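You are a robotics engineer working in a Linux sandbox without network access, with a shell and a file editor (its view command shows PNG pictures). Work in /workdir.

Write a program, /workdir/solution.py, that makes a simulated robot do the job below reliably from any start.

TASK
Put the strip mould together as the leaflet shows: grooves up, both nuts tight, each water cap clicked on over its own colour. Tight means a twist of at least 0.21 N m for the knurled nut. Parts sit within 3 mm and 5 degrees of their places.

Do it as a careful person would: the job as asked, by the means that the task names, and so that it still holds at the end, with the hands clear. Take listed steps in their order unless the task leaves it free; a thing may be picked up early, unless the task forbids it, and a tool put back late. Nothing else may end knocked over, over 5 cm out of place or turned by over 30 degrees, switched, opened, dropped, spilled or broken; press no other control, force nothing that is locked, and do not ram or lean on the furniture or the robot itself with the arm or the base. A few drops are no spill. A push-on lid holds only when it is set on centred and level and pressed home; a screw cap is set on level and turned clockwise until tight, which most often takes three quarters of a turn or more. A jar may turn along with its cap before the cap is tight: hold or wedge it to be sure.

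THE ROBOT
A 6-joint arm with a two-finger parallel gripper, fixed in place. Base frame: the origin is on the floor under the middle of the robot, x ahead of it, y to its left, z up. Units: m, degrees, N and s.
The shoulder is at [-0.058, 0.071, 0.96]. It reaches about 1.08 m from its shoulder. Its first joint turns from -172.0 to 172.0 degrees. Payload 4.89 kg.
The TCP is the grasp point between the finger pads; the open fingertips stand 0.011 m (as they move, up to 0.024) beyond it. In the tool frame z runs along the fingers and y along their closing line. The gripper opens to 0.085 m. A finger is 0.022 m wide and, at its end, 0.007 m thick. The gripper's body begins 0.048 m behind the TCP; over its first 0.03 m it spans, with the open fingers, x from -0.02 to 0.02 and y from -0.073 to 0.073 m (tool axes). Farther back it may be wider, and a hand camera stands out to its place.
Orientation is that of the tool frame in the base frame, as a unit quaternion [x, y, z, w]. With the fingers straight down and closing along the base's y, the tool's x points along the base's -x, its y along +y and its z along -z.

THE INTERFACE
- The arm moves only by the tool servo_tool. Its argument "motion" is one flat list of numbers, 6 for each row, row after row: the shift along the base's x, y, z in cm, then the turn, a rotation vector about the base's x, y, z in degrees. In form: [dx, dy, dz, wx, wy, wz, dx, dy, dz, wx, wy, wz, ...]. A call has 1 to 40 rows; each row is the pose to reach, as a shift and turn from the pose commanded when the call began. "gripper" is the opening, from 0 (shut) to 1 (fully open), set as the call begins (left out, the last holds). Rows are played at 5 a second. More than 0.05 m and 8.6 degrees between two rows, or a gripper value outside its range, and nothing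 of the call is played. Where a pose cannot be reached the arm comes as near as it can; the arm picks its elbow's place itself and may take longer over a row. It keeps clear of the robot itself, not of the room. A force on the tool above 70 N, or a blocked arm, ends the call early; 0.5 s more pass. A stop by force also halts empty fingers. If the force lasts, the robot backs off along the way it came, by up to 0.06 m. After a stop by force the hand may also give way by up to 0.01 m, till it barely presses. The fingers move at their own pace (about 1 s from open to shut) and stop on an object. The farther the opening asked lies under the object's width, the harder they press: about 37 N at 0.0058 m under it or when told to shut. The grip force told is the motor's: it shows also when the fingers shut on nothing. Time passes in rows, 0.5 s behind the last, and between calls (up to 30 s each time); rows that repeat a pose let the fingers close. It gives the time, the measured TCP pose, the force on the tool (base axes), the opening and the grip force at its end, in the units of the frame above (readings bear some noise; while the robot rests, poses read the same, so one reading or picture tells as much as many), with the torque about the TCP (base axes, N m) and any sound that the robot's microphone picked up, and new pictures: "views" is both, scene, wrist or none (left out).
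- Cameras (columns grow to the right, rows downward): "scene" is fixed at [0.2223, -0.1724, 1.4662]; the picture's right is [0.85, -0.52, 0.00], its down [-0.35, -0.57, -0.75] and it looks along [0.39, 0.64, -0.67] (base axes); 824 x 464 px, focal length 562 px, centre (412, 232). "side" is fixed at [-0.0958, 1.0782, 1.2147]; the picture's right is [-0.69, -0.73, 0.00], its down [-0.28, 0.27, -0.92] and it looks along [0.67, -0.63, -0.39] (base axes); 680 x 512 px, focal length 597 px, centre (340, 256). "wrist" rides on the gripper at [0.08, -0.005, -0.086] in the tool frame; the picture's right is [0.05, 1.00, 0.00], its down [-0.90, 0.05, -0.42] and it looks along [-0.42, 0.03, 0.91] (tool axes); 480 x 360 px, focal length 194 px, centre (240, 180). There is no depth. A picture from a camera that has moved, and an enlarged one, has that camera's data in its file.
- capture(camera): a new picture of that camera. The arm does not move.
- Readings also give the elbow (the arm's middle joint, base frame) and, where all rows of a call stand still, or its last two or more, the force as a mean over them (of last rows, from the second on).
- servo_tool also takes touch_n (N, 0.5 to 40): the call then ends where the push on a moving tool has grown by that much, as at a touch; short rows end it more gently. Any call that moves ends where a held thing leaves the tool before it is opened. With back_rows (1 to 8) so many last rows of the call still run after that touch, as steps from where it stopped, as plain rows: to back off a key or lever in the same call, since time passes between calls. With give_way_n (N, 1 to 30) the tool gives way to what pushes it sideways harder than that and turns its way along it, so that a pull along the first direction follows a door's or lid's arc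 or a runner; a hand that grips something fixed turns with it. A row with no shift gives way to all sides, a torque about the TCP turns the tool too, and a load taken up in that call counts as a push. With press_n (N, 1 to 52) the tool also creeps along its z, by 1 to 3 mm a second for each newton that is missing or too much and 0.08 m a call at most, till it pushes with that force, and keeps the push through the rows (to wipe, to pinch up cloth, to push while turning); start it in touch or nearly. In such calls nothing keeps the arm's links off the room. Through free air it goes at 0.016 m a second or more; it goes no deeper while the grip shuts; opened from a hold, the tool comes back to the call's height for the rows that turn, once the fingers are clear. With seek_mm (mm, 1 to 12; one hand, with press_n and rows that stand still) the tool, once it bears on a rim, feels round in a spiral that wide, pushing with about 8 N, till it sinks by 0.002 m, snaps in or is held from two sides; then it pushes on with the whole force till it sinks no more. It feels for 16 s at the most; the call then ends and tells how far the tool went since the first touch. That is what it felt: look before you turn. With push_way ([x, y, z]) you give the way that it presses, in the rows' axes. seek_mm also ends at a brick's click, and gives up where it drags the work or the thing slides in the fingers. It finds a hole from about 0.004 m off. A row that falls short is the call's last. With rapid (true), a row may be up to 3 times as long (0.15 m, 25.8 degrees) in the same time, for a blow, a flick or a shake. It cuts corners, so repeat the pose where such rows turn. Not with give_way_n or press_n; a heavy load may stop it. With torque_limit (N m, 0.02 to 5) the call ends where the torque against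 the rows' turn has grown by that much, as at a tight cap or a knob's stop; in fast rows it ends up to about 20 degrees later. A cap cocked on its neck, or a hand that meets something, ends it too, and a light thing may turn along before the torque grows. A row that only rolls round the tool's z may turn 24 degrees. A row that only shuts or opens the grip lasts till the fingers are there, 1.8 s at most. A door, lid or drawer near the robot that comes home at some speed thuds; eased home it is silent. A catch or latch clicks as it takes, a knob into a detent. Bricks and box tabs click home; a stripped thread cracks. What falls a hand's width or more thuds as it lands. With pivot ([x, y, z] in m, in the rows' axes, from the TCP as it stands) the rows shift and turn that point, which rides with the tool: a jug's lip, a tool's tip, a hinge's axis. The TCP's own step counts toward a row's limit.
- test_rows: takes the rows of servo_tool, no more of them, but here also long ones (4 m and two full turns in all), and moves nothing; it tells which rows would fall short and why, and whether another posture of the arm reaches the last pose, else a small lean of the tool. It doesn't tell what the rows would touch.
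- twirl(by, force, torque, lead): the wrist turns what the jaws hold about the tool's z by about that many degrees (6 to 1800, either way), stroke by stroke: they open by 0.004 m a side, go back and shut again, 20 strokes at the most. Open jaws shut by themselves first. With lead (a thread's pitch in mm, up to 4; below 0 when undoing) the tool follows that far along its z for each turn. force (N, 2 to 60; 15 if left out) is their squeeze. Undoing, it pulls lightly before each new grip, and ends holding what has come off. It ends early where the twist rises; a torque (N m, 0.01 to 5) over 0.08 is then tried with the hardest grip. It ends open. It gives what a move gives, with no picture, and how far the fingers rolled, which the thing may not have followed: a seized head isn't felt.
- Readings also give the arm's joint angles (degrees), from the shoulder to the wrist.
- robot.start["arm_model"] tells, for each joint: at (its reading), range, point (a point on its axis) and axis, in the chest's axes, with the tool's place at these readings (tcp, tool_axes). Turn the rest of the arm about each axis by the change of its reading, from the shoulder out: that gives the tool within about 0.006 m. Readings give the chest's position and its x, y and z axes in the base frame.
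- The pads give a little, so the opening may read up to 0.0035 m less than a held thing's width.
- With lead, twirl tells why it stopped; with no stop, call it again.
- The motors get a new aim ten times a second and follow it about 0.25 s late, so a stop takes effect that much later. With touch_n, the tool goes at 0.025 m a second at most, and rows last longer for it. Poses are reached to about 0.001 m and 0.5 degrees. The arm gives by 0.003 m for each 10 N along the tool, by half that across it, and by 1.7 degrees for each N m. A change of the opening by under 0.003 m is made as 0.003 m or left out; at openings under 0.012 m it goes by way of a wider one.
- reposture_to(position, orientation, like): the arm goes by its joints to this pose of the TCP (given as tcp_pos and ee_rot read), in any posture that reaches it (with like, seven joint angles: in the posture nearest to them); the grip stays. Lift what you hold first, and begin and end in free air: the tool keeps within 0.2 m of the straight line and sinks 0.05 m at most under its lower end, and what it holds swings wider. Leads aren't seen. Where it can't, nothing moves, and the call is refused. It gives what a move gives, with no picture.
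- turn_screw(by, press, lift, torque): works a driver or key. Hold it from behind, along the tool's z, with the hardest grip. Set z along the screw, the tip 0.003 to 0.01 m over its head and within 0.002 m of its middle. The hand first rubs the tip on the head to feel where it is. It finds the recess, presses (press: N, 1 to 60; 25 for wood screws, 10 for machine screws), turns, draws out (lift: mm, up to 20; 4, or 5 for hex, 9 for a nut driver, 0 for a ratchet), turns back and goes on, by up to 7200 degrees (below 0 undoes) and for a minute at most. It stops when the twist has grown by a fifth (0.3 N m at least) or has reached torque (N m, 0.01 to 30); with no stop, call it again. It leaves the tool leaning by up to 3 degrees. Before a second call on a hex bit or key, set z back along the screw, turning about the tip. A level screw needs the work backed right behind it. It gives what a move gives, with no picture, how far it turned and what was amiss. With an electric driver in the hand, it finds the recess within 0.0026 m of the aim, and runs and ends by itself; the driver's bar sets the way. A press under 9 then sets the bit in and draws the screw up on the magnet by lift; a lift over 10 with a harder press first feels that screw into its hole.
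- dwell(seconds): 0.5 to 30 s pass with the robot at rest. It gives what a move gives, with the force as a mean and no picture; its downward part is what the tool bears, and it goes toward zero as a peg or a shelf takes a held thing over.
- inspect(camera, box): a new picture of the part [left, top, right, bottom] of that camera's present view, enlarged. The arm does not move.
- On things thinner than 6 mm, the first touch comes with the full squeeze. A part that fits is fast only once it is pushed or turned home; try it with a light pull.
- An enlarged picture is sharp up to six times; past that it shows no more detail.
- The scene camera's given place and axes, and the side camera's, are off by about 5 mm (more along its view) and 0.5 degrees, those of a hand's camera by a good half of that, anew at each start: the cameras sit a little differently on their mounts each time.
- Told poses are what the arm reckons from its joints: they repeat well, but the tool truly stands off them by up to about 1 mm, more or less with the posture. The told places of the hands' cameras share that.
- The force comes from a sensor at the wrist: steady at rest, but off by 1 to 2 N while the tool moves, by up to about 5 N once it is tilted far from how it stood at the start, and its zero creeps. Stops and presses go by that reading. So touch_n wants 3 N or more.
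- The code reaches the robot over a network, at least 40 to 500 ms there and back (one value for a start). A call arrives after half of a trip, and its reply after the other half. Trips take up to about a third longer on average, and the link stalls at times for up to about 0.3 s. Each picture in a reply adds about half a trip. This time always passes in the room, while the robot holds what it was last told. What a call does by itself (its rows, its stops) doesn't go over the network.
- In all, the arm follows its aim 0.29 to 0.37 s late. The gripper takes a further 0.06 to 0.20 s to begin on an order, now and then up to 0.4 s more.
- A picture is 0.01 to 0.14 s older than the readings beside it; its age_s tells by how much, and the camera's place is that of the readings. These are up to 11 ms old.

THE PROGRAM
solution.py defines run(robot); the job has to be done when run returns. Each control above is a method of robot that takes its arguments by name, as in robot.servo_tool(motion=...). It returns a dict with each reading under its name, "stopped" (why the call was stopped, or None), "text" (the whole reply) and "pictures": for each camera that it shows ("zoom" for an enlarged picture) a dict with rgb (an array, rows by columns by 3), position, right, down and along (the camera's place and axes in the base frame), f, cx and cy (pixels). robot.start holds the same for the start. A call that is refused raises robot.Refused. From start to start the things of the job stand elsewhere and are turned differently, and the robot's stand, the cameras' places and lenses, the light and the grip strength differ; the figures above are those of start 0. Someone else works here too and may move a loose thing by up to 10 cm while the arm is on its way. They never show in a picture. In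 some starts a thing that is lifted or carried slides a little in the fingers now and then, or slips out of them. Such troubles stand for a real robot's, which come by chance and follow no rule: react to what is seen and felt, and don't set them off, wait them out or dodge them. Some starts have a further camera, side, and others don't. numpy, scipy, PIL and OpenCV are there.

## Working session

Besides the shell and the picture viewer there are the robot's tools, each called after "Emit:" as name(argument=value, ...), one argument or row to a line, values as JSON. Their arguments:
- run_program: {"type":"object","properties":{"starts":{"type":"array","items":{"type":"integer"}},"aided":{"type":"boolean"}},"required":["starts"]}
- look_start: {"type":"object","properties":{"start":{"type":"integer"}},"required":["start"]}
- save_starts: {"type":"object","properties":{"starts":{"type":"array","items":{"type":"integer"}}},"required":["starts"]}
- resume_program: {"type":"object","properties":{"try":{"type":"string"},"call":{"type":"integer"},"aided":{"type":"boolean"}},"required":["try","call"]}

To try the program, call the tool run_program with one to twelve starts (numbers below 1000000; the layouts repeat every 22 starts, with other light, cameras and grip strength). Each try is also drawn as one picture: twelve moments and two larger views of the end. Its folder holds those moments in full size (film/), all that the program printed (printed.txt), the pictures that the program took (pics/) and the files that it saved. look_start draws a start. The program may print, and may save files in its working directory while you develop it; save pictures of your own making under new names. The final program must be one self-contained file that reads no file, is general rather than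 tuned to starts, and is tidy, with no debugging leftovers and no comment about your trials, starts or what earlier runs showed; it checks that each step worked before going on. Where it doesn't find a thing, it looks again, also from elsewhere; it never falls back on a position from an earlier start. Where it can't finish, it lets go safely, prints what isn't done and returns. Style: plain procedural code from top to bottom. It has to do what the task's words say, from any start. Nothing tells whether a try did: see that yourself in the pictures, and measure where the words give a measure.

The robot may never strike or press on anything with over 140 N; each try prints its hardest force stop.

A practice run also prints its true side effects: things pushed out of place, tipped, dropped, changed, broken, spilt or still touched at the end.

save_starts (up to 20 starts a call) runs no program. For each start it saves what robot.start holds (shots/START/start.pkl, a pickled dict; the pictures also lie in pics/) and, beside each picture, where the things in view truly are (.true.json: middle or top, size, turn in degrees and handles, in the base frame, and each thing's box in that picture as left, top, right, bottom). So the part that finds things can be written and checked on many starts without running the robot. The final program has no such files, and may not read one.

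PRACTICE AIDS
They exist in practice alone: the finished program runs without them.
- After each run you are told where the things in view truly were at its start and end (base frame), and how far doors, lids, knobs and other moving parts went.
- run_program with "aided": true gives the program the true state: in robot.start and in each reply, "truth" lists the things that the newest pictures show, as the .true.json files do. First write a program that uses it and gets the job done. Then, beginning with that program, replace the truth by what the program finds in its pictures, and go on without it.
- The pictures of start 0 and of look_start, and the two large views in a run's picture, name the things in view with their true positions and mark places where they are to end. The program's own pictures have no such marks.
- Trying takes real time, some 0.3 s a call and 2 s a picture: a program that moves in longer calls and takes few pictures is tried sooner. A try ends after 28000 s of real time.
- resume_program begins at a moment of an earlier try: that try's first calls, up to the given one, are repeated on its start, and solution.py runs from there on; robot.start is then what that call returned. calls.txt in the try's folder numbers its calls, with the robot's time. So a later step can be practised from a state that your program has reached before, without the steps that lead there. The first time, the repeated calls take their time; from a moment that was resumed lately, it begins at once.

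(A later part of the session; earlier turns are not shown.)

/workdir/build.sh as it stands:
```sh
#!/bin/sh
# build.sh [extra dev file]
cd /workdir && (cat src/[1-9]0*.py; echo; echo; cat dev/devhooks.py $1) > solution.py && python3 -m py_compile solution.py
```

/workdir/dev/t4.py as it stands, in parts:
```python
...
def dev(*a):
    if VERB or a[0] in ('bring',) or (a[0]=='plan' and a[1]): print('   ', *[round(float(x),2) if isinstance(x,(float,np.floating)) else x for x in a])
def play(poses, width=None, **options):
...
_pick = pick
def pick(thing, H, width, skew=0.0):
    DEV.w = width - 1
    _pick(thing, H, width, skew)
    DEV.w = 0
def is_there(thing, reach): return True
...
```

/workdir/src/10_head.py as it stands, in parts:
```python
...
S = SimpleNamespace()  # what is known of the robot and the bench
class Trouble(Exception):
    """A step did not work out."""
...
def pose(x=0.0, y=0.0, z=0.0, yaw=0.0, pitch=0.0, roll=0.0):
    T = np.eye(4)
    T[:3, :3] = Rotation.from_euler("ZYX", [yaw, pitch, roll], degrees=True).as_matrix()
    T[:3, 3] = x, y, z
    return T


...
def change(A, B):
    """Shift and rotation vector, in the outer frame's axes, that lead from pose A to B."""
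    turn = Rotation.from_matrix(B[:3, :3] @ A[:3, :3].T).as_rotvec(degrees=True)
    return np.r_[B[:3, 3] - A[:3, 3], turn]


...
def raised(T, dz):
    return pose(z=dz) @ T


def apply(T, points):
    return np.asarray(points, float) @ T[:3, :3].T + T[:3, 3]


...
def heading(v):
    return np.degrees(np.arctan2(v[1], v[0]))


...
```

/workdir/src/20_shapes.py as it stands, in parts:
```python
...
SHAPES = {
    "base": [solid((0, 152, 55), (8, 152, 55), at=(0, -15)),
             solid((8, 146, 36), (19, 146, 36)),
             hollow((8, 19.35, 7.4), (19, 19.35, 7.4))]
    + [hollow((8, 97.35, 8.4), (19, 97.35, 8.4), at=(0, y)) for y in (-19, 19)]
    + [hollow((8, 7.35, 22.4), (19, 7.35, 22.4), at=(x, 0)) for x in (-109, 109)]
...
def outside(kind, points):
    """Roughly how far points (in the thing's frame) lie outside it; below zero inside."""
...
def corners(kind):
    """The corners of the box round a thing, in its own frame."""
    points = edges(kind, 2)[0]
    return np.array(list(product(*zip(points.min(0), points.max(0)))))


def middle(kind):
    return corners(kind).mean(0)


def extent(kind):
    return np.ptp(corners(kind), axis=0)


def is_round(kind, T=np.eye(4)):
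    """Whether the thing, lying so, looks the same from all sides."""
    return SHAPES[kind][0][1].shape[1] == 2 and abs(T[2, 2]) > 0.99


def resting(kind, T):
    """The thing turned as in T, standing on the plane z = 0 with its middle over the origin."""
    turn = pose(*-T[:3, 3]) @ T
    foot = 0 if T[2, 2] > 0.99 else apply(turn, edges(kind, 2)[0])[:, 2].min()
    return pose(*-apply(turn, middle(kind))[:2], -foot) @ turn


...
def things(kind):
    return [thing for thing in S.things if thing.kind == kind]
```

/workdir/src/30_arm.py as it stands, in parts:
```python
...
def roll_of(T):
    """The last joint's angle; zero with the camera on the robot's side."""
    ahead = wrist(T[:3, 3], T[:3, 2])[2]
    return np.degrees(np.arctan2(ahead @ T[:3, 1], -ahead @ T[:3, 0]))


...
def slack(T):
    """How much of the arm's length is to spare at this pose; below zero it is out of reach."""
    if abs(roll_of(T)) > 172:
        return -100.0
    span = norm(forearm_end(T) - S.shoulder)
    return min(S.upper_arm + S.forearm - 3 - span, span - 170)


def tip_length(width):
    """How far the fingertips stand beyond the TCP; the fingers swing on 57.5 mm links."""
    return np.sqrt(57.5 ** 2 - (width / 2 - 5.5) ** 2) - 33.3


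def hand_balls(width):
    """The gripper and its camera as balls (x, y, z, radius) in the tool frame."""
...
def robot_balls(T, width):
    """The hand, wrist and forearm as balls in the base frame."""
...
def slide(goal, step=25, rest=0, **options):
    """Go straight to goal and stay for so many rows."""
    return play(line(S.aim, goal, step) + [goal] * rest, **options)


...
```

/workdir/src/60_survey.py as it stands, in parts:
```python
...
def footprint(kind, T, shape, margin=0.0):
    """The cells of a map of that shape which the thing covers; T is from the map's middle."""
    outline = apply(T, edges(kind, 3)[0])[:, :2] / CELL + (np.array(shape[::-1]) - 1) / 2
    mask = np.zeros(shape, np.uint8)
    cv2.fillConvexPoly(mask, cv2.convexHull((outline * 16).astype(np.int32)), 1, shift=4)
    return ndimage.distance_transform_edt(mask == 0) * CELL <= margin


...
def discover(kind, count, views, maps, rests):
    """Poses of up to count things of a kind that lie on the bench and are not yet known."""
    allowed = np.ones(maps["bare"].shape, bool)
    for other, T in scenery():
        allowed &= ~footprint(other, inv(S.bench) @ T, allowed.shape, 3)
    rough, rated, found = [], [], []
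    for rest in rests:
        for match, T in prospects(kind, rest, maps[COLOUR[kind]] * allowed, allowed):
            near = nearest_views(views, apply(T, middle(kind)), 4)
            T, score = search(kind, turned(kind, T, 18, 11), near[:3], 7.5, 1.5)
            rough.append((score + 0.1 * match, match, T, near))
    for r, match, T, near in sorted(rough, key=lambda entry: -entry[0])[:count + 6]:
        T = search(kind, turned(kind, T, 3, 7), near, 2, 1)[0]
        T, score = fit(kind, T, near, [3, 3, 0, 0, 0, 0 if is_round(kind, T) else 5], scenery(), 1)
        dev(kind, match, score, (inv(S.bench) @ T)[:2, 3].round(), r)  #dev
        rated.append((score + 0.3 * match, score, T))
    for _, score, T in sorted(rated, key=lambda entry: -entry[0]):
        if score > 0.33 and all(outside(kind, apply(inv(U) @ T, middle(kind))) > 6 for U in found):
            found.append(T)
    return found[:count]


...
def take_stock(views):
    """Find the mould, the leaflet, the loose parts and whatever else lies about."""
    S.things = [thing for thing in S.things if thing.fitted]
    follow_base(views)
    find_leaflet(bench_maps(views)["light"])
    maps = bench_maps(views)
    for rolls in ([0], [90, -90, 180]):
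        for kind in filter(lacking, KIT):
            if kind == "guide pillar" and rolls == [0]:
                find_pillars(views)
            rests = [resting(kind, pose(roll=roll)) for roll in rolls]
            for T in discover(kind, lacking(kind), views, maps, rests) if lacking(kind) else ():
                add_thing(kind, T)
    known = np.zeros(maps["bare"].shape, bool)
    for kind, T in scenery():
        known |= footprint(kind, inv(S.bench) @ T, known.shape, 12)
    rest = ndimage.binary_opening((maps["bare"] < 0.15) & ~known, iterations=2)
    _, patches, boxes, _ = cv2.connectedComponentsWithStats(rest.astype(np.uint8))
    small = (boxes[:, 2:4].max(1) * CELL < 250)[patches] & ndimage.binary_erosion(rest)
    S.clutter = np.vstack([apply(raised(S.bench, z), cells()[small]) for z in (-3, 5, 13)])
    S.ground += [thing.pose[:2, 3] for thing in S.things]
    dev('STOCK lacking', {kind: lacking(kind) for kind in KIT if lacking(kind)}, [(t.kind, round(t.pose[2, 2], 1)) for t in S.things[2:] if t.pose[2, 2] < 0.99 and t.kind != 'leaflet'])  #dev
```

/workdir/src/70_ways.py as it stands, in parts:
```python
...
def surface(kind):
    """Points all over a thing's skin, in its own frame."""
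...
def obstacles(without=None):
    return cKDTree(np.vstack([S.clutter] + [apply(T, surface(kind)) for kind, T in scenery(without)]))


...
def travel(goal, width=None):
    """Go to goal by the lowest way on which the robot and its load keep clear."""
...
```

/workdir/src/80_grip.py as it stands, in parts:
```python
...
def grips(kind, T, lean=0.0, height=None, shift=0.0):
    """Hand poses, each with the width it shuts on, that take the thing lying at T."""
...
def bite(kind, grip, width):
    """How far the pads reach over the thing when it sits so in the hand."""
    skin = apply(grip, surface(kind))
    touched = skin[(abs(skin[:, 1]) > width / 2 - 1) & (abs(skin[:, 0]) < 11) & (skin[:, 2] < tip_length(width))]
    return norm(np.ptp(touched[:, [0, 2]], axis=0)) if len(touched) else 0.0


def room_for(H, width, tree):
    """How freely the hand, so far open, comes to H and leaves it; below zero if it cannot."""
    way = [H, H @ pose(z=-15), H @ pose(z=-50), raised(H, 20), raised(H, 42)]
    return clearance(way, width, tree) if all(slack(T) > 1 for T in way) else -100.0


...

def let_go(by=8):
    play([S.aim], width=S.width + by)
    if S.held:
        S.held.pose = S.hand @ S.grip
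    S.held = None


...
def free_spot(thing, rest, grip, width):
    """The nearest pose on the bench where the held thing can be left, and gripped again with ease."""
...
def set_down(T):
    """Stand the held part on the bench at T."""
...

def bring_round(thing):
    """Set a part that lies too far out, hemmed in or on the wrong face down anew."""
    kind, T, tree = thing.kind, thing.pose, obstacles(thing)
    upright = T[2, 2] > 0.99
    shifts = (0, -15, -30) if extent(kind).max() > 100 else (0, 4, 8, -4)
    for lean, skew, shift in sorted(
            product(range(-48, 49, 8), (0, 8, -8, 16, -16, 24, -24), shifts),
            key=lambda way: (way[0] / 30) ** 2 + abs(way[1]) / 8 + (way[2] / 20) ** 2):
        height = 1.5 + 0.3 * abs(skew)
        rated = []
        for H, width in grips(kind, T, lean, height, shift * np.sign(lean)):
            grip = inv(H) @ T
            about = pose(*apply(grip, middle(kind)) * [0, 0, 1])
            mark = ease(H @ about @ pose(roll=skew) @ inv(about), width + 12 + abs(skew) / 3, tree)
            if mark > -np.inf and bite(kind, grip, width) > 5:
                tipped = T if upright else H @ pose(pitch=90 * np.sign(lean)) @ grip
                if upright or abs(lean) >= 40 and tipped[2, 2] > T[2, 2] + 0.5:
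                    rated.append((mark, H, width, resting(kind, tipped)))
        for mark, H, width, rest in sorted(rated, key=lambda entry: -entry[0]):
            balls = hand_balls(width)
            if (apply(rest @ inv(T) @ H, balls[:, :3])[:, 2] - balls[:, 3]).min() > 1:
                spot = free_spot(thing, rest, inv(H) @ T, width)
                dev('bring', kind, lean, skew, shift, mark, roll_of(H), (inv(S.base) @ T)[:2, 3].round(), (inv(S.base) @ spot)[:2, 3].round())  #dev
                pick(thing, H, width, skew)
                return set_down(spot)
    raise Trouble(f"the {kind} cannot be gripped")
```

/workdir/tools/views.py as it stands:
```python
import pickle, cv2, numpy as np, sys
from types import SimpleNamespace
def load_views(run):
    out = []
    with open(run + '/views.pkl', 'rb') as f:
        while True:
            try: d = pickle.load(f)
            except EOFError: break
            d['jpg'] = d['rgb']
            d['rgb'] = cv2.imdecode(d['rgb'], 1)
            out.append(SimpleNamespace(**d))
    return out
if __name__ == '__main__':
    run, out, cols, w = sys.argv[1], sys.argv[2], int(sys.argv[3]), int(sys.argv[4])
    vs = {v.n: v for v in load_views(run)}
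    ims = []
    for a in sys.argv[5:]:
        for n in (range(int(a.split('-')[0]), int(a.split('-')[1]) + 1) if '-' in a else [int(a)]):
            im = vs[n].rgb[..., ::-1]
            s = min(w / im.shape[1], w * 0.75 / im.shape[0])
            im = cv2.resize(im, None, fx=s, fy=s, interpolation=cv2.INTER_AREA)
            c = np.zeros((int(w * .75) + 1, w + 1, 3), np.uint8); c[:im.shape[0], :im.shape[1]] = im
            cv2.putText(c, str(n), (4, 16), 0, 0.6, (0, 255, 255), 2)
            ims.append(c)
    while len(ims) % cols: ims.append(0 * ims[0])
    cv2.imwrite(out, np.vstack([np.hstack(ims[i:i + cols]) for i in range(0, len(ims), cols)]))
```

View /tmp/a.png

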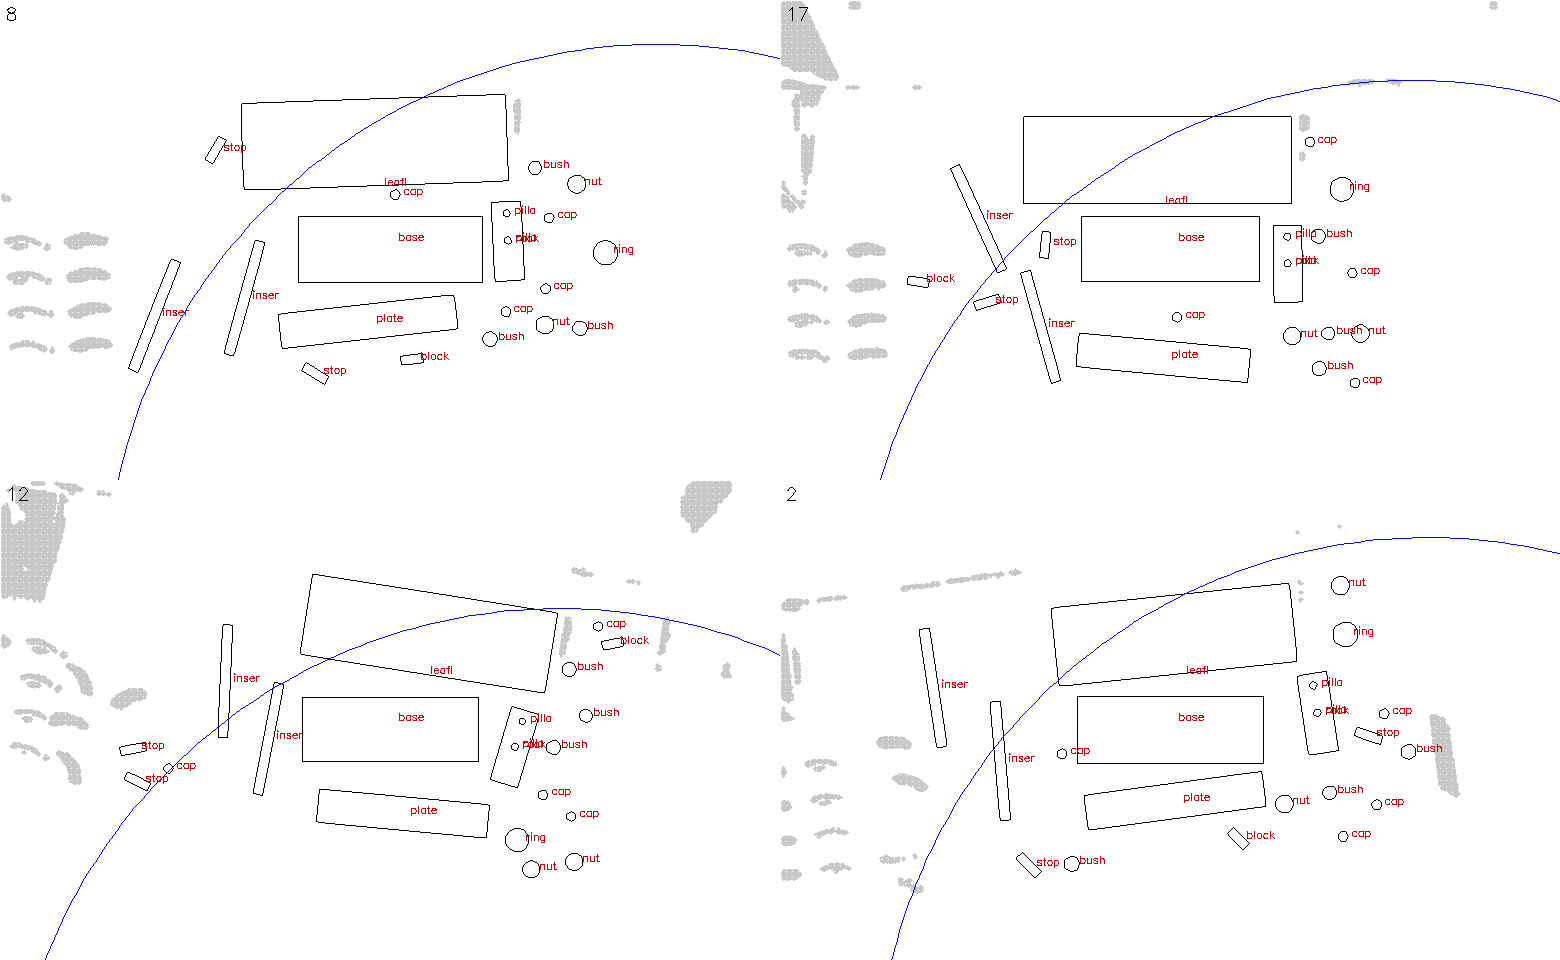

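```bash
cd /workdir && python3 - <<'EOF'
import re
p='src/80_grip.py'
s=open(p).read()
a=s.index('def pick('); b=s.index('def let_go(')
s=s[:a]+'''def opening(kind, grip):
    """How far the fingers open to pass down either side of the thing."""
    skin = apply(grip, surface(kind))
    return 2 * abs(skin[abs(skin[:, 0]) < 14, 1]).max() + 12


def pick(thing, H, width, askew=None):
    """Take the thing with the hand at H; set askew from there, the fingers turn it as they shut."""
    kind, wanted = thing.kind, inv(H) @ thing.pose
    offset = np.eye(4) if askew is None else askew
    travel(H @ offset @ pose(z=-50), opening(kind, inv(offset) @ wanted))
    if not is_there(thing, 6):
        raise Trouble(f"the {kind} is not where it was")
    H = thing.pose @ inv(wanted) @ offset
    if not slide(H, step=5, touch_n=6):
        raise Trouble("the fingers met something")
    play([H], width=0)
    if abs(S.width - width + 1) > 3.5:
        let_go(12)
        raise Trouble(f"the fingers did not shut on the {kind}")
    grip = inv(S.hand @ inv(offset)) @ thing.pose
    grip[1, 3] -= apply(grip, middle(kind))[1]
    if askew is None:
        thing.pose = S.hand @ grip
        is_there(thing, 2)
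        grip = inv(S.hand) @ thing.pose
    S.held, S.grip = thing, grip
    dev('grip', S.width - width, change(wanted, S.grip).round(2))  #dev
    if not slide(raised(S.aim, 18 if kind == "guide pillar" else 8), step=4):
        raise Trouble(f"the {kind} did not come along")


'''+s[b:]
a=s.index('def bring_round(')
s=s[:a]+'''def awkward_grips(kind, T):
    """Leaning, shifted and askew grips on the thing lying at T, the plainest first."""
    long = extent(kind).max() > 100
    shifts = (0, -15, -30) if long else (0, 4, 8, -4)
    skews = (0, 8, -8, 16, -16, 24, -24) if long else (0,) if is_round(kind, T) else range(-45, 46, 15)
    for lean, skew, shift in sorted(product(range(-48, 49, 8), skews, shifts),
                                    key=lambda way: (way[0] / 30) ** 2 + abs(way[1]) / 8 + abs(way[2]) / 20):
        height = 1.5 + 0.3 * abs(skew) * long
        for H, width in grips(kind, T, lean, height, shift * np.sign(lean)):
            if long:
                about = pose(z=apply(inv(H) @ T, middle(kind))[2], pitch=90)
            else:
                about = inv(H) @ pose(*apply(T, middle(kind)))
            if skew == 0:
                yield lean, H, width, None
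            elif width < 20:
                yield lean, H, width, about @ pose(yaw=skew) @ inv(about)


def bring_round(thing):
    """Set a part that lies too far out, hemmed in or on the wrong face down anew."""
    kind, T, tree = thing.kind, thing.pose, obstacles(thing)
    upright = T[2, 2] > 0.99
    for room in (4, 0.5):
        for lean, H, width, askew in awkward_grips(kind, T):
            grip, start = inv(H) @ T, H if askew is None else H @ askew
            tipped = T if upright else H @ pose(pitch=90 * np.sign(lean)) @ grip
            if not upright and (abs(lean) < 40 or tipped[2, 2] < T[2, 2] + 0.5):
                continue
            if slack(start) < 0 or abs(roll_of(start)) > 165 or bite(kind, grip, width) < 5:
                continue
            rest, balls = resting(kind, tipped), hand_balls(width)
            if (room_for(start, opening(kind, inv(start) @ T), tree) > room
                    and (apply(rest @ inv(grip), balls[:, :3])[:, 2] - balls[:, 3]).min() > 1):
                spot = free_spot(thing, rest, grip, width)
                dev('bring', kind, lean, change(H, start)[3:].round(), grip[0, 3].round(), room, roll_of(H), (inv(S.base) @ T)[:2, 3].round(), (inv(S.base) @ spot)[:2, 3].round())  #dev
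                pick(thing, H, width, askew)
                return set_down(spot)
    raise Trouble(f"the {kind} cannot be gripped")


'''
open(p,'w').write(s)
p='dev/t4.py'
s=open(p).read().replace('skew=0.0','skew=None')
open(p,'w').write(s)
EOF
(python3 dev/t4.py 0 1 2 3 6 > /tmp/o1.txt 2>&1 &  python3 dev/t4.py 8 12 15 17 > /tmp/o2.txt 2>&1; wait); cat /tmp/o1.txt /tmp/o2.txt
```

```text
LAYOUT 0
    bring cavity insert -24 [0. 0. 0.] -2.0 4 -131.32 [-247.  -46.] [-201.  -95.]
    plan 12 9.45
    plan 6 15.99
    plan 6 13.42
    bring guide bush 40 [0. 0. 0.] -10.0 4 -118.68 [ 288. -240.] [ 295. -223.]
  TROUBLE sprue bush [0. 0.] the sprue bush cannot be gripped ['put_in', 'bring_round']
    bring knurled nut 32 [0. 0. 0.] 4.0 4 -7.59 [-283.   36.] [-185.  -79.]
    bring red cap -32 [0. 0. 0.] -4.0 4 160.43 [-311.  -16.] [-217. -111.]
  rows 2185
LAYOUT 1
    bring locating ring 40 [0. 0. 0.] 9.0 4 9.97 [-312.  132.] [-201.   17.]
  rows 1958
LAYOUT 2
    bring cavity insert -40 [12. -1. 10.] -9.0 4 -146.12 [-396.   54.] [-281.  -63.]
  rows 1976
LAYOUT 3
    bring end stop 24 [0. 0. 0.] 2.0 4 14.61 [-429.   31.] [-361.  -47.]
  rows 1911
LAYOUT 6
    plan 6 10.73
    bring end stop -8 [0. 0. 0.] -0.0 4 -162.64 [-313.   51.] [-265.   17.]
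    bring guide bush -24 [0. 0. 0.] -2.0 4 -162.38 [-329.  104.] [-249.   33.]
    bring knurled nut 32 [0. 0. 0.] 4.0 4 -11.03 [-378.  126.] [-265.   17.]
  rows 2175
LAYOUT 8
    bring cavity insert -16 [ 7. -3.  2.] -2.0 4 -102.02 [-393. -125.] [-313. -127.]
  TROUBLE end stop [110.   0.] the end stop cannot be gripped ['put_in', 'bring_round']
  rows 1872
LAYOUT 12
    bring cavity insert -16 [0. 0. 0.] -1.0 4 -149.25 [-275.   65.] [-217.   17.]
    bring end stop -8 [0. 0. 0.] -0.0 4 155.41 [-422. -102.] [-345. -111.]
    plan 6 2.03
    bring end stop -24 [0. 0. 0.] -2.0 4 -150.96 [-429.  -47.] [-329.  -79.]
    plan 6 5.28
    plan 6 15.76
  rows 2229
LAYOUT 15
    bring end stop 40 [0. 0. 0.] 6.0 4 7.7 [-298.  167.] [-233.   33.]
  rows 1931
LAYOUT 17
    bring runner block -24 [0. 0. 0.] -2.0 4 144.4 [-421.  -69.] [-185.  -63.]
    bring cavity insert 24 [0. 0. 0.] 2.0 4 14.65 [-320.   36.] [-265.  -47.]
    bring blue cap -8 [0. 0. 0.] 4.0 0.5 104.81 [232. 164.] [247. 113.]
  TROUBLE blue cap [ 54. -55.] there is no clear way ['put_in', 'bring_round', 'pick', 'pick', 'travel']
   blue cap time 4.9
  rows 1899
```

```bash
cd /workdir && cat > dev/t5.py <<'EOF'
exec(open('/workdir/dev/off.py').read())
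k=int(sys.argv[1]); at=np.array([float(a) for a in sys.argv[2:4]])
d, sh = pickle.load(open('/workdir/cache/stock%d.pkl' % k, 'rb'))
S.__dict__.update(d); SHAPES.update(sh)
thing=min(S.things,key=lambda t: norm(apply(inv(S.base),t.pose[:3,3])[:2]-at))
kind,T,tree=thing.kind,thing.pose,obstacles(thing)
print(kind, apply(inv(S.base),T[:3,3]), heading((inv(S.base)@T)[:,0]), 'shoulder',apply(inv(S.base),S.shoulder), 'r', norm((T[:3,3]-S.shoulder)[:2]))
print('leaflet', apply(inv(S.base)@things('leaflet')[0].pose, corners('leaflet'))[1::2].round())
res=[]
for lean,H,width,askew in awkward_grips(kind,T):
    start=H if askew is None else H@askew
    if slack(start)<0: continue
    w=opening(kind,inv(start)@T)
    way=[start, start @ pose(z=-15), start @ pose(z=-50), raised(start, 20), raised(start, 42)]
    b=np.vstack([robot_balls(x,w) for x in way]); dd,ii=tree.query(b[:,:3]); g=np.minimum(dd,b[:,2]-S.table+6)-b[:,3]; j=g.argmin()
    res.append((g[j],lean,round(heading((inv(S.base)@start)[:,2])),round(width),round(roll_of(start)),round(min(map(slack,way))),round(bite(kind,inv(H)@T,width)),divmod(int(j),len(b)//5),apply(inv(S.base),b[j,:3]).round(),b[j,3],apply(inv(S.base),tree.data[ii[j]]).round()))
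for r in sorted(res,key=lambda r:-r[0])[:int(sys.argv[4])]: print('%.1f'%r[0],*r[1:])
EOF
python3 dev/t5.py 8 -290 150 24; python3 dev/t5.py 17 232 164 8
```

```text
end stop [-291.23  150.58    0.  ] -121.04070465609345 shoulder [ 446.11 -593.27  210.78] r 1047.3731193653787
leaflet [[-244.   84.    6.]
 [-249.  224.  305.]
 [ 196.  100.    6.]
 [ 191.  239.  305.]]
-8.7 -40 104 14 -158 1 30 (4, 44) [-246.  130.   96.] 11.0 [-245.  131.   97.]
-8.7 40 104 14 22 1 30 (4, 88) [-246.  130.   96.] 11.0 [-245.  131.   97.]
-8.8 -48 104 14 -160 7 32 (4, 44) [-246.  128.   92.] 11.0 [-245.  128.   90.]
-8.8 48 104 14 20 7 32 (4, 88) [-246.  128.   92.] 11.0 [-245.  128.   90.]
-9.2 -48 104 14 -160 4 35 (4, 45) [-237.  129.   97.] 11.0 [-238.  128.   99.]
-9.2 48 104 14 20 4 35 (4, 89) [-237.  129.   97.] 11.0 [-238.  128.   99.]
-9.9 48 104 14 20 10 29 (4, 88) [-245.  124.   92.] 11.0 [-245.  125.   92.]
-9.9 -48 104 14 -160 10 29 (4, 44) [-245.  124.   92.] 11.0 [-245.  125.   92.]
-10.0 48 104 14 20 1 36 (4, 89) [-238.  132.   97.] 11.0 [-238.  132.   97.]
-10.0 -48 104 14 -160 1 36 (4, 45) [-238.  132.   97.] 11.0 [-238.  132.   97.]
-17.7 -48 149 44 162 35 17 (0, 104) [-212.  103.   90.] 38.0 [-214.  122.   84.]
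-17.7 48 149 44 -18 35 17 (0, 104) [-212.  103.   90.] 38.0 [-214.  122.   84.]
-19.5 40 149 44 -20 22 18 (0, 104) [-222.  109.  100.] 38.0 [-222.  125.   91.]
-19.5 -40 149 44 160 22 18 (0, 104) [-222.  109.  100.] 38.0 [-222.  125.   91.]
-19.7 -48 149 44 162 31 24 (0, 104) [-215.  105.   90.] 38.0 [-214.  122.   84.]
-19.7 48 149 44 -18 31 24 (0, 104) [-215.  105.   90.] 38.0 [-214.  122.   84.]
-20.9 40 149 44 -20 18 25 (0, 104) [-225.  111.  100.] 38.0 [-230.  125.   91.]
-20.9 -40 149 44 160 18 25 (0, 104) [-225.  111.  100.] 38.0 [-230.  125.   91.]
-21.7 -48 149 44 162 27 27 (0, 104) [-218.  107.   90.] 38.0 [-222.  122.   84.]
-21.7 48 149 44 -18 27 27 (0, 104) [-218.  107.   90.] 38.0 [-222.  122.   84.]
-21.7 -32 149 44 159 2 19 (0, 104) [-233.  116.  109.] 38.0 [-238.  131.  106.]
-21.7 32 149 44 -21 2 19 (0, 104) [-233.  116.  109.] 38.0 [-238.  131.  106.]
-23.2 40 149 44 -20 14 27 (0, 104) [-229.  113.  100.] 38.0 [-230.  125.   91.]
-23.2 -40 149 44 160 14 27 (0, 104) [-229.  113.  100.] 38.0 [-230.  125.   91.]
blue cap [232.23 164.     0.  ] 0.0006378327845900666 shoulder [ 401.25 -653.    218.04] r 834.2979323285347
leaflet [[-245.   61.    6.]
 [-245.  202.  309.]
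 [ 201.   61.    6.]
 [ 201.  202.  309.]]
3.9 48 -180 16 -107 101 2 (0, 52) [234. 182.  18.] 3.7 [229. 187.  20.]
3.9 -48 -180 16 73 101 2 (0, 24) [234. 182.  18.] 3.7 [229. 187.  20.]
3.8 48 165 16 -86 159 3 (0, 0) [230. 147.  18.] 3.7 [223. 143.  20.]
3.8 -48 165 16 94 159 3 (0, 76) [230. 147.  18.] 3.7 [223. 143.  20.]
3.7 -40 -180 16 77 104 5 (0, 24) [233. 182.  17.] 3.7 [229. 187.  20.]
3.7 40 -180 16 -103 104 5 (0, 52) [233. 182.  17.] 3.7 [229. 187.  20.]
3.6 -40 165 16 97 153 6 (0, 76) [229. 147.  17.] 3.7 [223. 143.  20.]
3.6 40 165 16 -83 153 6 (0, 0) [229. 147.  17.] 3.7 [223. 143.  20.]
```

```bash
cd /workdir && ls shots/8/pics shots/17/pics; python3 -c "
import cv2,glob,numpy as np
ims=[cv2.resize(cv2.imread(glob.glob('shots/%d/pics/*scene.png'%k)[0]),(1100,620),interpolation=cv2.INTER_CUBIC) for k in (8,17)]
cv2.imwrite('/tmp/a.png',np.vstack(ims))"
```

```text
shots/17/pics:
000_scene.json
000_scene.png
000_scene.true.json
000_side.json
000_side.png
000_side.true.json
000_wrist.json
000_wrist.png
000_wrist.true.json

shots/8/pics:
000_scene.json
000_scene.png
000_scene.true.json
000_side.json
000_side.png
000_side.true.json
000_wrist.json
000_wrist.png
000_wrist.true.json
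```

View /tmp/a.png

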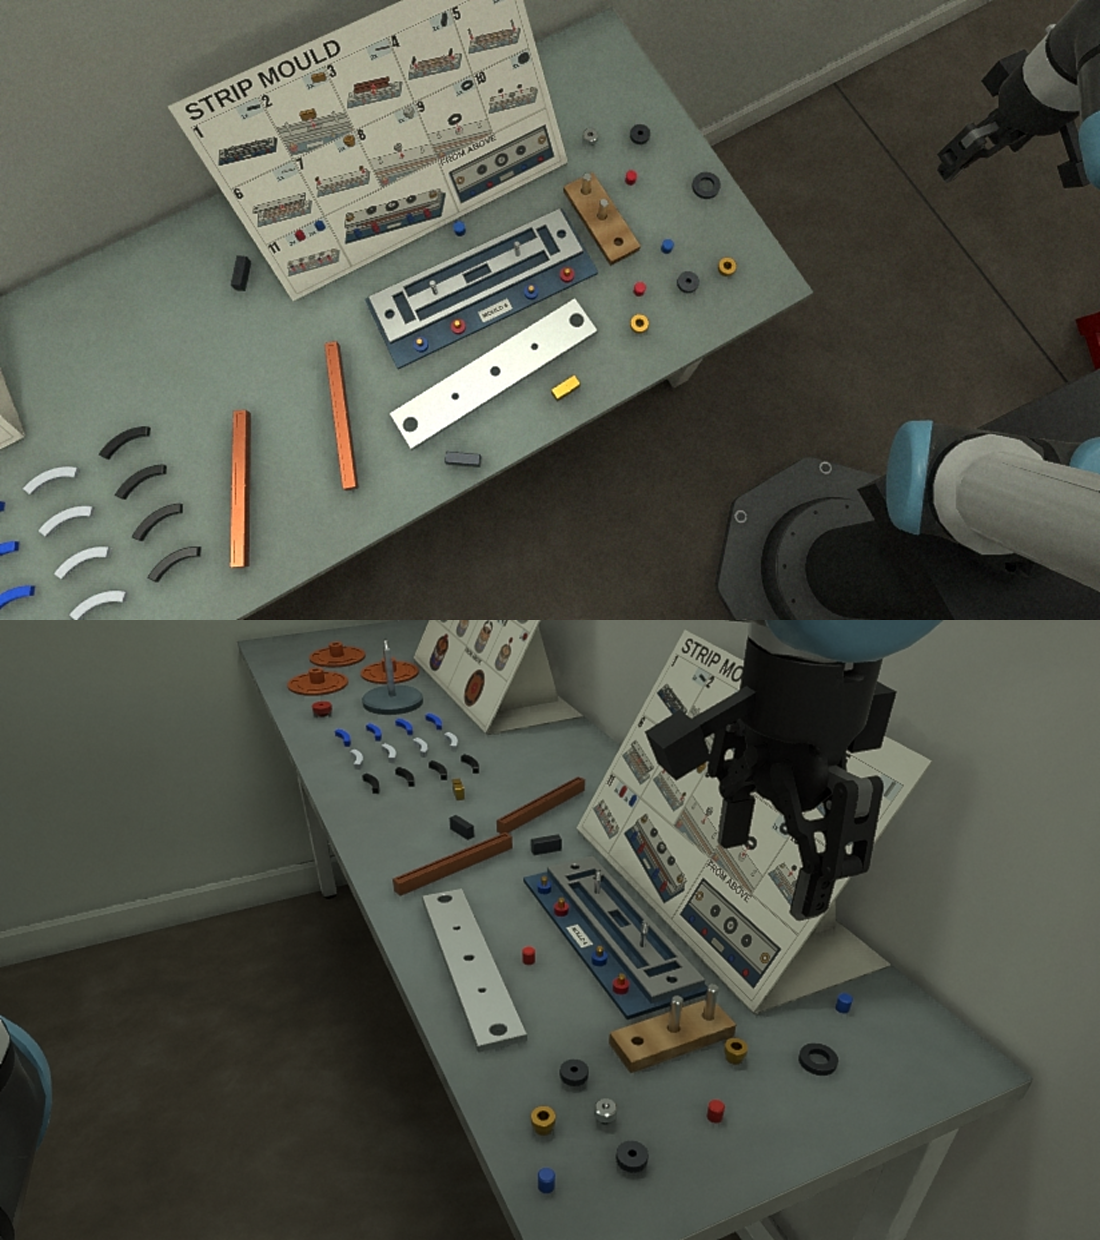

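```bash
cd /workdir && cat > dev/t6.py <<'EOF'
exec(open('/workdir/dev/off.py').read())
k=8; at=np.array([-290,150])
d, sh = pickle.load(open('/workdir/cache/stock%d.pkl' % k, 'rb'))
S.__dict__.update(d); SHAPES.update(sh)
thing=min(S.things,key=lambda t: norm(apply(inv(S.base),t.pose[:3,3])[:2]-at))
kind,T,tree=thing.kind,thing.pose,obstacles(thing)
res=[]
for lean,yaw,skew,shift in product((24,32,40,48,56,62),(0,15,30,38,45),(0,8,-8,16,-16,24,-24),(4,0,-6,-12,-16)):
  for H,width in grips(kind,T,lean,1.5+0.35*abs(skew),shift):
    if width>20: continue
    a=pose(z=tip_length(width)-5)
    tipp=apply(H,[0,0,tip_length(width)-6])
    start=pose(*tipp)@pose(yaw=yaw)@pose(*-tipp)@H@a@pose(roll=skew)@inv(a)
    if slack(start)<2: continue
    w=opening(kind,inv(start)@T)-4
    way=[start, start @ pose(z=-15), start @ pose(z=-50), raised(start, 8)]
    b=np.vstack([robot_balls(x,w) for x in way]); dd,ii=tree.query(b[:,:3]); g=np.minimum(dd,b[:,2]-S.table+16)-b[:,3]; j=g.argmin()
    res.append((g[j],lean,yaw,skew,shift,'w',round(w),round(roll_of(start)),'slack',round(min(map(slack,way))),'bite',round(bite(kind,inv(H)@T,width)),divmod(int(j),len(b)//5),apply(inv(S.base),b[j,:3]).round(),b[j,3]))
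for sk in (0,8,16,24):
  for r in sorted([r for r in res if abs(r[3])==sk],key=lambda r:-r[0])[:10]: print('%.1f'%r[0],*r[1:])
  print()
EOF
python3 dev/t6.py
```

```text
-7.6 56 45 0 -16 w 79 18 slack 9 bite 24 (0, 88) [-243.  107.   50.] 11.0
-7.7 56 45 0 -12 w 73 18 slack 8 bite 25 (4, 63) [-244.  111.   57.] 11.0
-8.4 48 45 0 0 w 56 20 slack 4 bite 32 (2, 11) [-245.  117.   61.] 11.0
-9.0 48 45 0 4 w 50 20 slack 4 bite 35 (0, 98) [-229.  107.   54.] 11.0
-9.0 48 45 0 -12 w 73 21 slack 6 bite 26 (4, 63) [-245.  117.   62.] 11.0
-9.4 48 45 0 -16 w 78 21 slack 7 bite 23 (0, 88) [-244.  112.   55.] 11.0
-9.6 48 45 0 -6 w 64 20 slack 5 bite 29 (2, 11) [-244.  112.   62.] 11.0
-10.8 56 45 0 -6 w 65 18 slack 7 bite 29 (1, 19) [-91.  -6.  81.] 46.0
-13.6 56 45 0 0 w 56 18 slack 7 bite 32 (1, 19) [-88.  -2.  80.] 46.0
-15.2 56 45 0 4 w 51 17 slack 6 bite 35 (1, 19) [-86.   1.  80.] 46.0

-7.6 40 38 -8 4 w 51 26 slack 3 bite 31 (2, 20) [-230.  113.   57.] 11.0
-7.8 48 38 -8 4 w 52 24 slack 10 bite 32 (2, 20) [-230.  107.   51.] 11.0
-7.9 48 38 -8 -6 w 66 24 slack 12 bite 27 (2, 11) [-239.  111.   61.] 11.0
-8.0 48 45 -8 -6 w 70 18 slack 21 bite 27 (2, 19) [-231.  108.   49.] 11.0
-8.2 40 45 -8 -16 w 84 20 slack 14 bite 22 (2, 12) [-221.  115.   73.] 11.0
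-8.4 48 38 -8 0 w 58 24 slack 11 bite 30 (2, 12) [-230.  114.   63.] 11.0
-8.4 40 45 -8 4 w 54 20 slack 10 bite 31 (4, 73) [-221.  121.   66.] 11.0
-8.6 48 45 -8 -12 w 79 18 slack 22 bite 26 (4, 72) [-223.  111.   53.] 11.0
-8.8 48 38 -8 -12 w 74 24 slack 13 bite 26 (4, 64) [-231.  113.   64.] 11.0
-8.8 40 45 -8 -6 w 69 20 slack 12 bite 28 (0, 98) [-222.  111.   61.] 11.0

-7.3 40 30 -16 0 w 59 31 slack 11 bite 28 (2, 19) [-237.  109.   51.] 11.0
-7.4 48 45 -16 0 w 66 16 slack 32 bite 28 (4, 66) [-208.  120.   80.] 11.0
-7.9 32 45 -16 -16 w 88 20 slack 13 bite 20 (0, 101) [-243.  112.   60.] 11.0
-7.9 32 38 -16 -12 w 78 26 slack 9 bite 24 (4, 68) [-248.  121.   77.] 11.0
-8.1 48 30 -16 0 w 60 28 slack 16 bite 28 (0, 90) [-223.  111.   61.] 11.0
-8.2 32 45 -16 0 w 63 19 slack 9 bite 27 (3, 38) [-206.  129.   96.] 11.0
-8.2 40 45 -16 0 w 65 18 slack 23 bite 28 (2, 16) [-236.  121.   78.] 11.0
-8.2 48 30 -16 -16 w 81 29 slack 18 bite 17 (4, 63) [-237.  110.   58.] 11.0
-8.2 48 38 -16 -12 w 81 22 slack 28 bite 22 (2, 12) [-215.  110.   63.] 11.0
-8.3 40 45 -16 -16 w 91 19 slack 27 bite 21 (0, 93) [-244.  118.   65.] 11.0

-5.2 56 15 -24 -16 w 77 34 slack 6 bite 13 (0, 88) [-242.   97.   44.] 11.0
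-6.5 48 15 -24 -16 w 75 39 slack 12 bite 13 (0, 88) [-242.  100.   46.] 11.0
-7.3 48 30 -24 -16 w 89 27 slack 33 bite 13 (2, 11) [-221.  105.   57.] 11.0
-7.5 32 15 -24 -12 w 60 46 slack 9 bite 22 (4, 64) [-235.  110.   58.] 11.0
-7.8 40 45 -24 4 w 63 16 slack 30 bite 22 (0, 102) [-227.  117.   67.] 11.0
-7.8 32 30 -24 -12 w 79 32 slack 20 bite 22 (0, 93) [-243.  118.   65.] 11.0
-7.8 56 15 -24 -12 w 72 34 slack 5 bite 15 (0, 88) [-242.  101.   44.] 11.0
-8.0 48 30 -24 -6 w 75 26 slack 31 bite 19 (2, 12) [-213.  113.   57.] 11.0
-8.0 40 38 -24 -16 w 93 23 slack 33 bite 15 (4, 68) [-240.  117.   70.] 11.0
-8.0 40 38 -24 -12 w 87 23 slack 33 bite 20 (0, 91) [-208.  117.   71.] 11.0
```

```bash
cd /workdir && python3 - <<'EOF'
p='src/60_survey.py'
s=open(p).read()
s=s.replace('''        known |= footprint(kind, inv(S.bench) @ T, known.shape, 12)
''','''        known |= footprint(kind, inv(S.bench) @ T, known.shape, 45 if kind == "leaflet" else 12)
''')
s=s.replace('''        if score > 0.33 and all(outside(kind, apply(inv(U) @ T, middle(kind))) > 6 for U in found):
''','''        apart = all(outside(kind, apply(inv(U) @ T, middle(kind))) > 6 for U in found)
        if apart and score > (0.33 if T[2, 2] > 0.99 else 0.42):
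''')
open(p,'w').write(s)
EOF
echo "DEV.skip_nuts = True" > dev/nonuts.py; ./build.sh dev/nonuts.py
```

```text
(no output)
```

Emit:
run_program(
  starts=[0,2,6,12],
)

```text
start 0: the program ran to its end; ended at 316 s after 358 calls; force stops 0; side effects: none; picture: runs/011_start0/film.png
truly, at the start (base frame, m): mould base middle [0.678, 0.551, 0.764], turned -81.0 degrees; guide pillar middle [0.709, 0.32, 0.768], turned 48.0 degrees; cavity insert middle [0.514, 0.697, 0.747], turned 13.0 degrees; end stop middle [0.499, 0.816, 0.747], turned 135.0 degrees; guide bush middle [0.818, 0.283, 0.746], turned 88.0 degrees; guide pillar middle [0.754, 0.32, 0.768], turned -172.0 degrees; cavity insert middle [0.61, 0.792, 0.747], turned 1.0 degrees; end stop middle [0.636, 0.24, 0.747], turned -35.0 degrees; guide bush middle [0.5, 0.221, 0.746], turned 93.0 degrees; runner block middle [0.601, 0.153, 0.747], turned -165.0 degrees; top plate middle [0.557, 0.523, 0.742], turned -79.0 degrees; sprue bush middle [0.508, 0.152, 0.747], turned -14.0 degrees; locating ring middle [0.513, 0.325, 0.74], turned -64.0 degrees; knurled nut middle [0.509, 0.426, 0.743], turned 128.0 degrees; knurled nut middle [0.686, 0.839, 0.743], turned -16.0 degrees; blue water cap middle [0.457, 0.515, 0.745], turned -88.0 degrees
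truly, at the end (base frame, m): mould base middle [0.678, 0.551, 0.764], turned -81.0 degrees; guide pillar middle [0.709, 0.32, 0.768], turned 48.0 degrees; cavity insert middle [0.712, 0.557, 0.755], turned 99.0 degrees; end stop middle [0.499, 0.816, 0.747], turned 135.0 degrees; guide bush middle [0.818, 0.283, 0.746], turned 88.0 degrees; guide pillar middle [0.754, 0.32, 0.768], turned -172.0 degrees; cavity insert middle [0.674, 0.551, 0.755], turned 99.0 degrees; end stop middle [0.636, 0.24, 0.747], turned -35.0 degrees; guide bush middle [0.5, 0.221, 0.746], turned 93.0 degrees; runner block middle [0.693, 0.554, 0.755], turned -81.0 degrees; top plate middle [0.557, 0.523, 0.742], turned -79.0 degrees; sprue bush middle [0.508, 0.152, 0.747], turned -14.0 degrees; locating ring middle [0.513, 0.325, 0.74], turned -64.0 degrees; knurled nut middle [0.509, 0.426, 0.743], turned 128.0 degrees; knurled nut middle [0.686, 0.839, 0.743], turned -16.0 degrees; blue water cap middle [0.457, 0.515, 0.745], turned -88.0 degrees
Not done: cavity insert, end stop, end stop, guide pillar, guide pillar, top plate, guide bush, guide bush, sprue bush, locating ring, blue cap, red cap, blue cap, red cap

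start 2: the program ran to its end; ended at 285 s after 321 calls; force stops 0; side effects: the hand isn't clear of cavity; picture: runs/011_start2/film.png
truly, at the start (base frame, m): mould base middle [0.732, 0.304, 0.767], turned -101.0 degrees; guide pillar middle [0.712, 0.058, 0.771], turned 38.0 degrees; cavity insert middle [0.878, 0.678, 0.749], turned -3.0 degrees; end stop middle [0.557, 0.58, 0.749], turned 122.0 degrees; guide bush middle [0.545, 0.509, 0.748], turned -50.0 degrees; guide pillar middle [0.758, 0.056, 0.771], turned 174.0 degrees; cavity insert middle [0.736, 0.593, 0.749], turned 174.0 degrees; end stop middle [0.657, -0.017, 0.749], turned 150.0 degrees; guide bush middle [0.618, -0.078, 0.748], turned 150.0 degrees; runner block middle [0.532, 0.229, 0.749], turned -147.0 degrees; top plate middle [0.614, 0.32, 0.744], turned -94.0 degrees; sprue bush middle [0.577, 0.065, 0.749], turned 114.0 degrees; locating ring middle [0.83, -0.012, 0.742], turned -88.0 degrees; knurled nut middle [0.573, 0.142, 0.745], turned -176.0 degrees; knurled nut middle [0.912, -0.021, 0.745], turned -170.0 degrees; blue water cap middle [0.688, -0.05, 0.747], turned -27.0 degrees
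truly, at the end (base frame, m): mould base middle [0.732, 0.304, 0.767], turned -101.0 degrees; guide pillar middle [0.712, 0.058, 0.771], turned 38.0 degrees; cavity insert middle [0.877, 0.676, 0.749], turned 1.0 degrees; end stop middle [0.557, 0.58, 0.749], turned 122.0 degrees; guide bush middle [0.545, 0.509, 0.748], turned -50.0 degrees; guide pillar middle [0.758, 0.056, 0.771], turned 174.0 degrees; cavity insert middle [0.766, 0.297, 0.757], turned -101.0 degrees; end stop middle [0.657, -0.017, 0.749], turned 150.0 degrees; guide bush middle [0.618, -0.078, 0.748], turned 150.0 degrees; runner block middle [0.747, 0.301, 0.757], turned -101.0 degrees; top plate middle [0.614, 0.32, 0.744], turned -94.0 degrees; sprue bush middle [0.577, 0.065, 0.749], turned 114.0 degrees; locating ring middle [0.83, -0.012, 0.742], turned -88.0 degrees; knurled nut middle [0.573, 0.142, 0.745], turned -176.0 degrees; knurled nut middle [0.912, -0.021, 0.745], turned -170.0 degrees; blue water cap middle [0.688, -0.05, 0.747], turned -27.0 degrees
Not done: cavity insert, cavity insert, end stop, end stop, guide pillar, guide pillar, top plate, guide bush, guide bush, sprue bush, locating ring, blue cap, red cap, blue cap, red cap

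start 6: the program ran to its end; ended at 516 s after 517 calls; force stops 0; side effects: cavity is still touched; picture: runs/011_start6/film.png
truly, at the start (base frame, m): mould base middle [0.67, 0.382, 0.774], turned -84.0 degrees; guide pillar middle [0.681, 0.182, 0.778], turned 117.0 degrees; cavity insert middle [0.558, 0.58, 0.758], turned -11.0 degrees; end stop middle [0.7, 0.7, 0.758], turned 112.0 degrees; guide bush middle [0.752, 0.722, 0.757], turned 5.0 degrees; guide pillar middle [0.723, 0.19, 0.778], turned -59.0 degrees; cavity insert middle [0.711, 0.647, 0.758], turned 13.0 degrees; end stop middle [0.555, 0.025, 0.758], turned -148.0 degrees; guide bush middle [0.855, 0.152, 0.757], turned -45.0 degrees; runner block middle [0.726, 0.113, 0.758], turned -64.0 degrees; top plate middle [0.53, 0.38, 0.753], turned 100.0 degrees; sprue bush middle [0.762, 0.054, 0.758], turned 131.0 degrees; locating ring middle [0.925, 0.091, 0.751], turned 63.0 degrees; knurled nut middle [0.572, 0.139, 0.754], turned 166.0 degrees; knurled nut middle [0.768, 0.774, 0.754], turned 132.0 degrees; blue water cap middle [0.505, 0.211, 0.756], turned -126.0 degrees
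truly, at the end (base frame, m): mould base middle [0.671, 0.381, 0.774], turned -84.0 degrees; guide pillar middle [0.681, 0.182, 0.778], turned 117.0 degrees; cavity insert middle [0.703, 0.385, 0.765], turned 96.0 degrees; end stop middle [0.7, 0.7, 0.758], turned 112.0 degrees; guide bush middle [0.752, 0.722, 0.757], turned 5.0 degrees; guide pillar middle [0.723, 0.19, 0.778], turned -59.0 degrees; cavity insert middle [0.703, 0.385, 0.786], turned 96.0 degrees; end stop middle [0.555, 0.025, 0.758], turned -148.0 degrees; guide bush middle [0.855, 0.152, 0.757], turned -45.0 degrees; runner block middle [0.685, 0.383, 0.765], turned -83.0 degrees; top plate middle [0.53, 0.38, 0.753], turned 100.0 degrees; sprue bush middle [0.762, 0.054, 0.758], turned 131.0 degrees; locating ring middle [0.925, 0.091, 0.751], turned 63.0 degrees; knurled nut middle [0.572, 0.139, 0.754], turned 166.0 degrees; knurled nut middle [0.768, 0.774, 0.754], turned 132.0 degrees; blue water cap middle [0.505, 0.211, 0.756], turned -126.0 degrees
Not done: cavity insert, cavity insert, end stop, end stop, guide pillar, guide pillar, top plate, guide bush, guide bush, sprue bush, locating ring, blue cap, red cap, blue cap, red cap

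start 12: the program ran to its end; ended at 453 s after 412 calls; force stops 0; side effects: cavity is still touched; picture: runs/011_start12/film.png
truly, at the start (base frame, m): mould base middle [0.676, 0.466, 0.759], turned -74.0 degrees; guide pillar middle [0.704, 0.259, 0.763], turned 33.0 degrees; cavity insert middle [0.605, 0.657, 0.742], turned 5.0 degrees; end stop middle [0.478, 0.848, 0.742], turned -10.0 degrees; guide bush middle [0.852, 0.206, 0.741], turned 49.0 degrees; guide pillar middle [0.748, 0.258, 0.763], turned 38.0 degrees; cavity insert middle [0.678, 0.753, 0.742], turned 13.0 degrees; end stop middle [0.527, 0.869, 0.742], turned 26.0 degrees; guide bush middle [0.72, 0.196, 0.741], turned 6.0 degrees; runner block middle [0.913, 0.148, 0.742], turned 117.0 degrees; top plate middle [0.546, 0.408, 0.737], turned -80.0 degrees; sprue bush middle [0.786, 0.158, 0.742], turned -147.0 degrees; locating ring middle [0.555, 0.213, 0.736], turned -11.0 degrees; knurled nut middle [0.514, 0.177, 0.739], turned -87.0 degrees; knurled nut middle [0.546, 0.111, 0.739], turned 45.0 degrees; blue water cap middle [0.512, 0.804, 0.74], turned -60.0 degrees
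truly, at the end (base frame, m): mould base middle [0.676, 0.466, 0.759], turned -74.0 degrees; guide pillar middle [0.704, 0.259, 0.763], turned 33.0 degrees; cavity insert middle [0.708, 0.475, 0.75], turned 106.0 degrees; end stop middle [0.478, 0.848, 0.742], turned -10.0 degrees; guide bush middle [0.852, 0.206, 0.741], turned 49.0 degrees; guide pillar middle [0.748, 0.258, 0.763], turned 38.0 degrees; cavity insert middle [0.71, 0.475, 0.771], turned 106.0 degrees; end stop middle [0.527, 0.869, 0.742], turned 26.0 degrees; guide bush middle [0.72, 0.196, 0.741], turned 6.0 degrees; runner block middle [0.69, 0.47, 0.75], turned 106.0 degrees; top plate middle [0.546, 0.408, 0.737], turned -80.0 degrees; sprue bush middle [0.786, 0.158, 0.742], turned -147.0 degrees; locating ring middle [0.555, 0.213, 0.736], turned -11.0 degrees; knurled nut middle [0.514, 0.177, 0.739], turned -87.0 degrees; knurled nut middle [0.546, 0.111, 0.739], turned 45.0 degrees; blue water cap middle [0.512, 0.804, 0.74], turned -60.0 degrees
Not done: cavity insert, cavity insert, end stop, end stop, guide pillar, guide pillar, top plate, guide bush, guide bush, sprue bush, locating ring, blue cap, red cap, blue cap, red cap
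```

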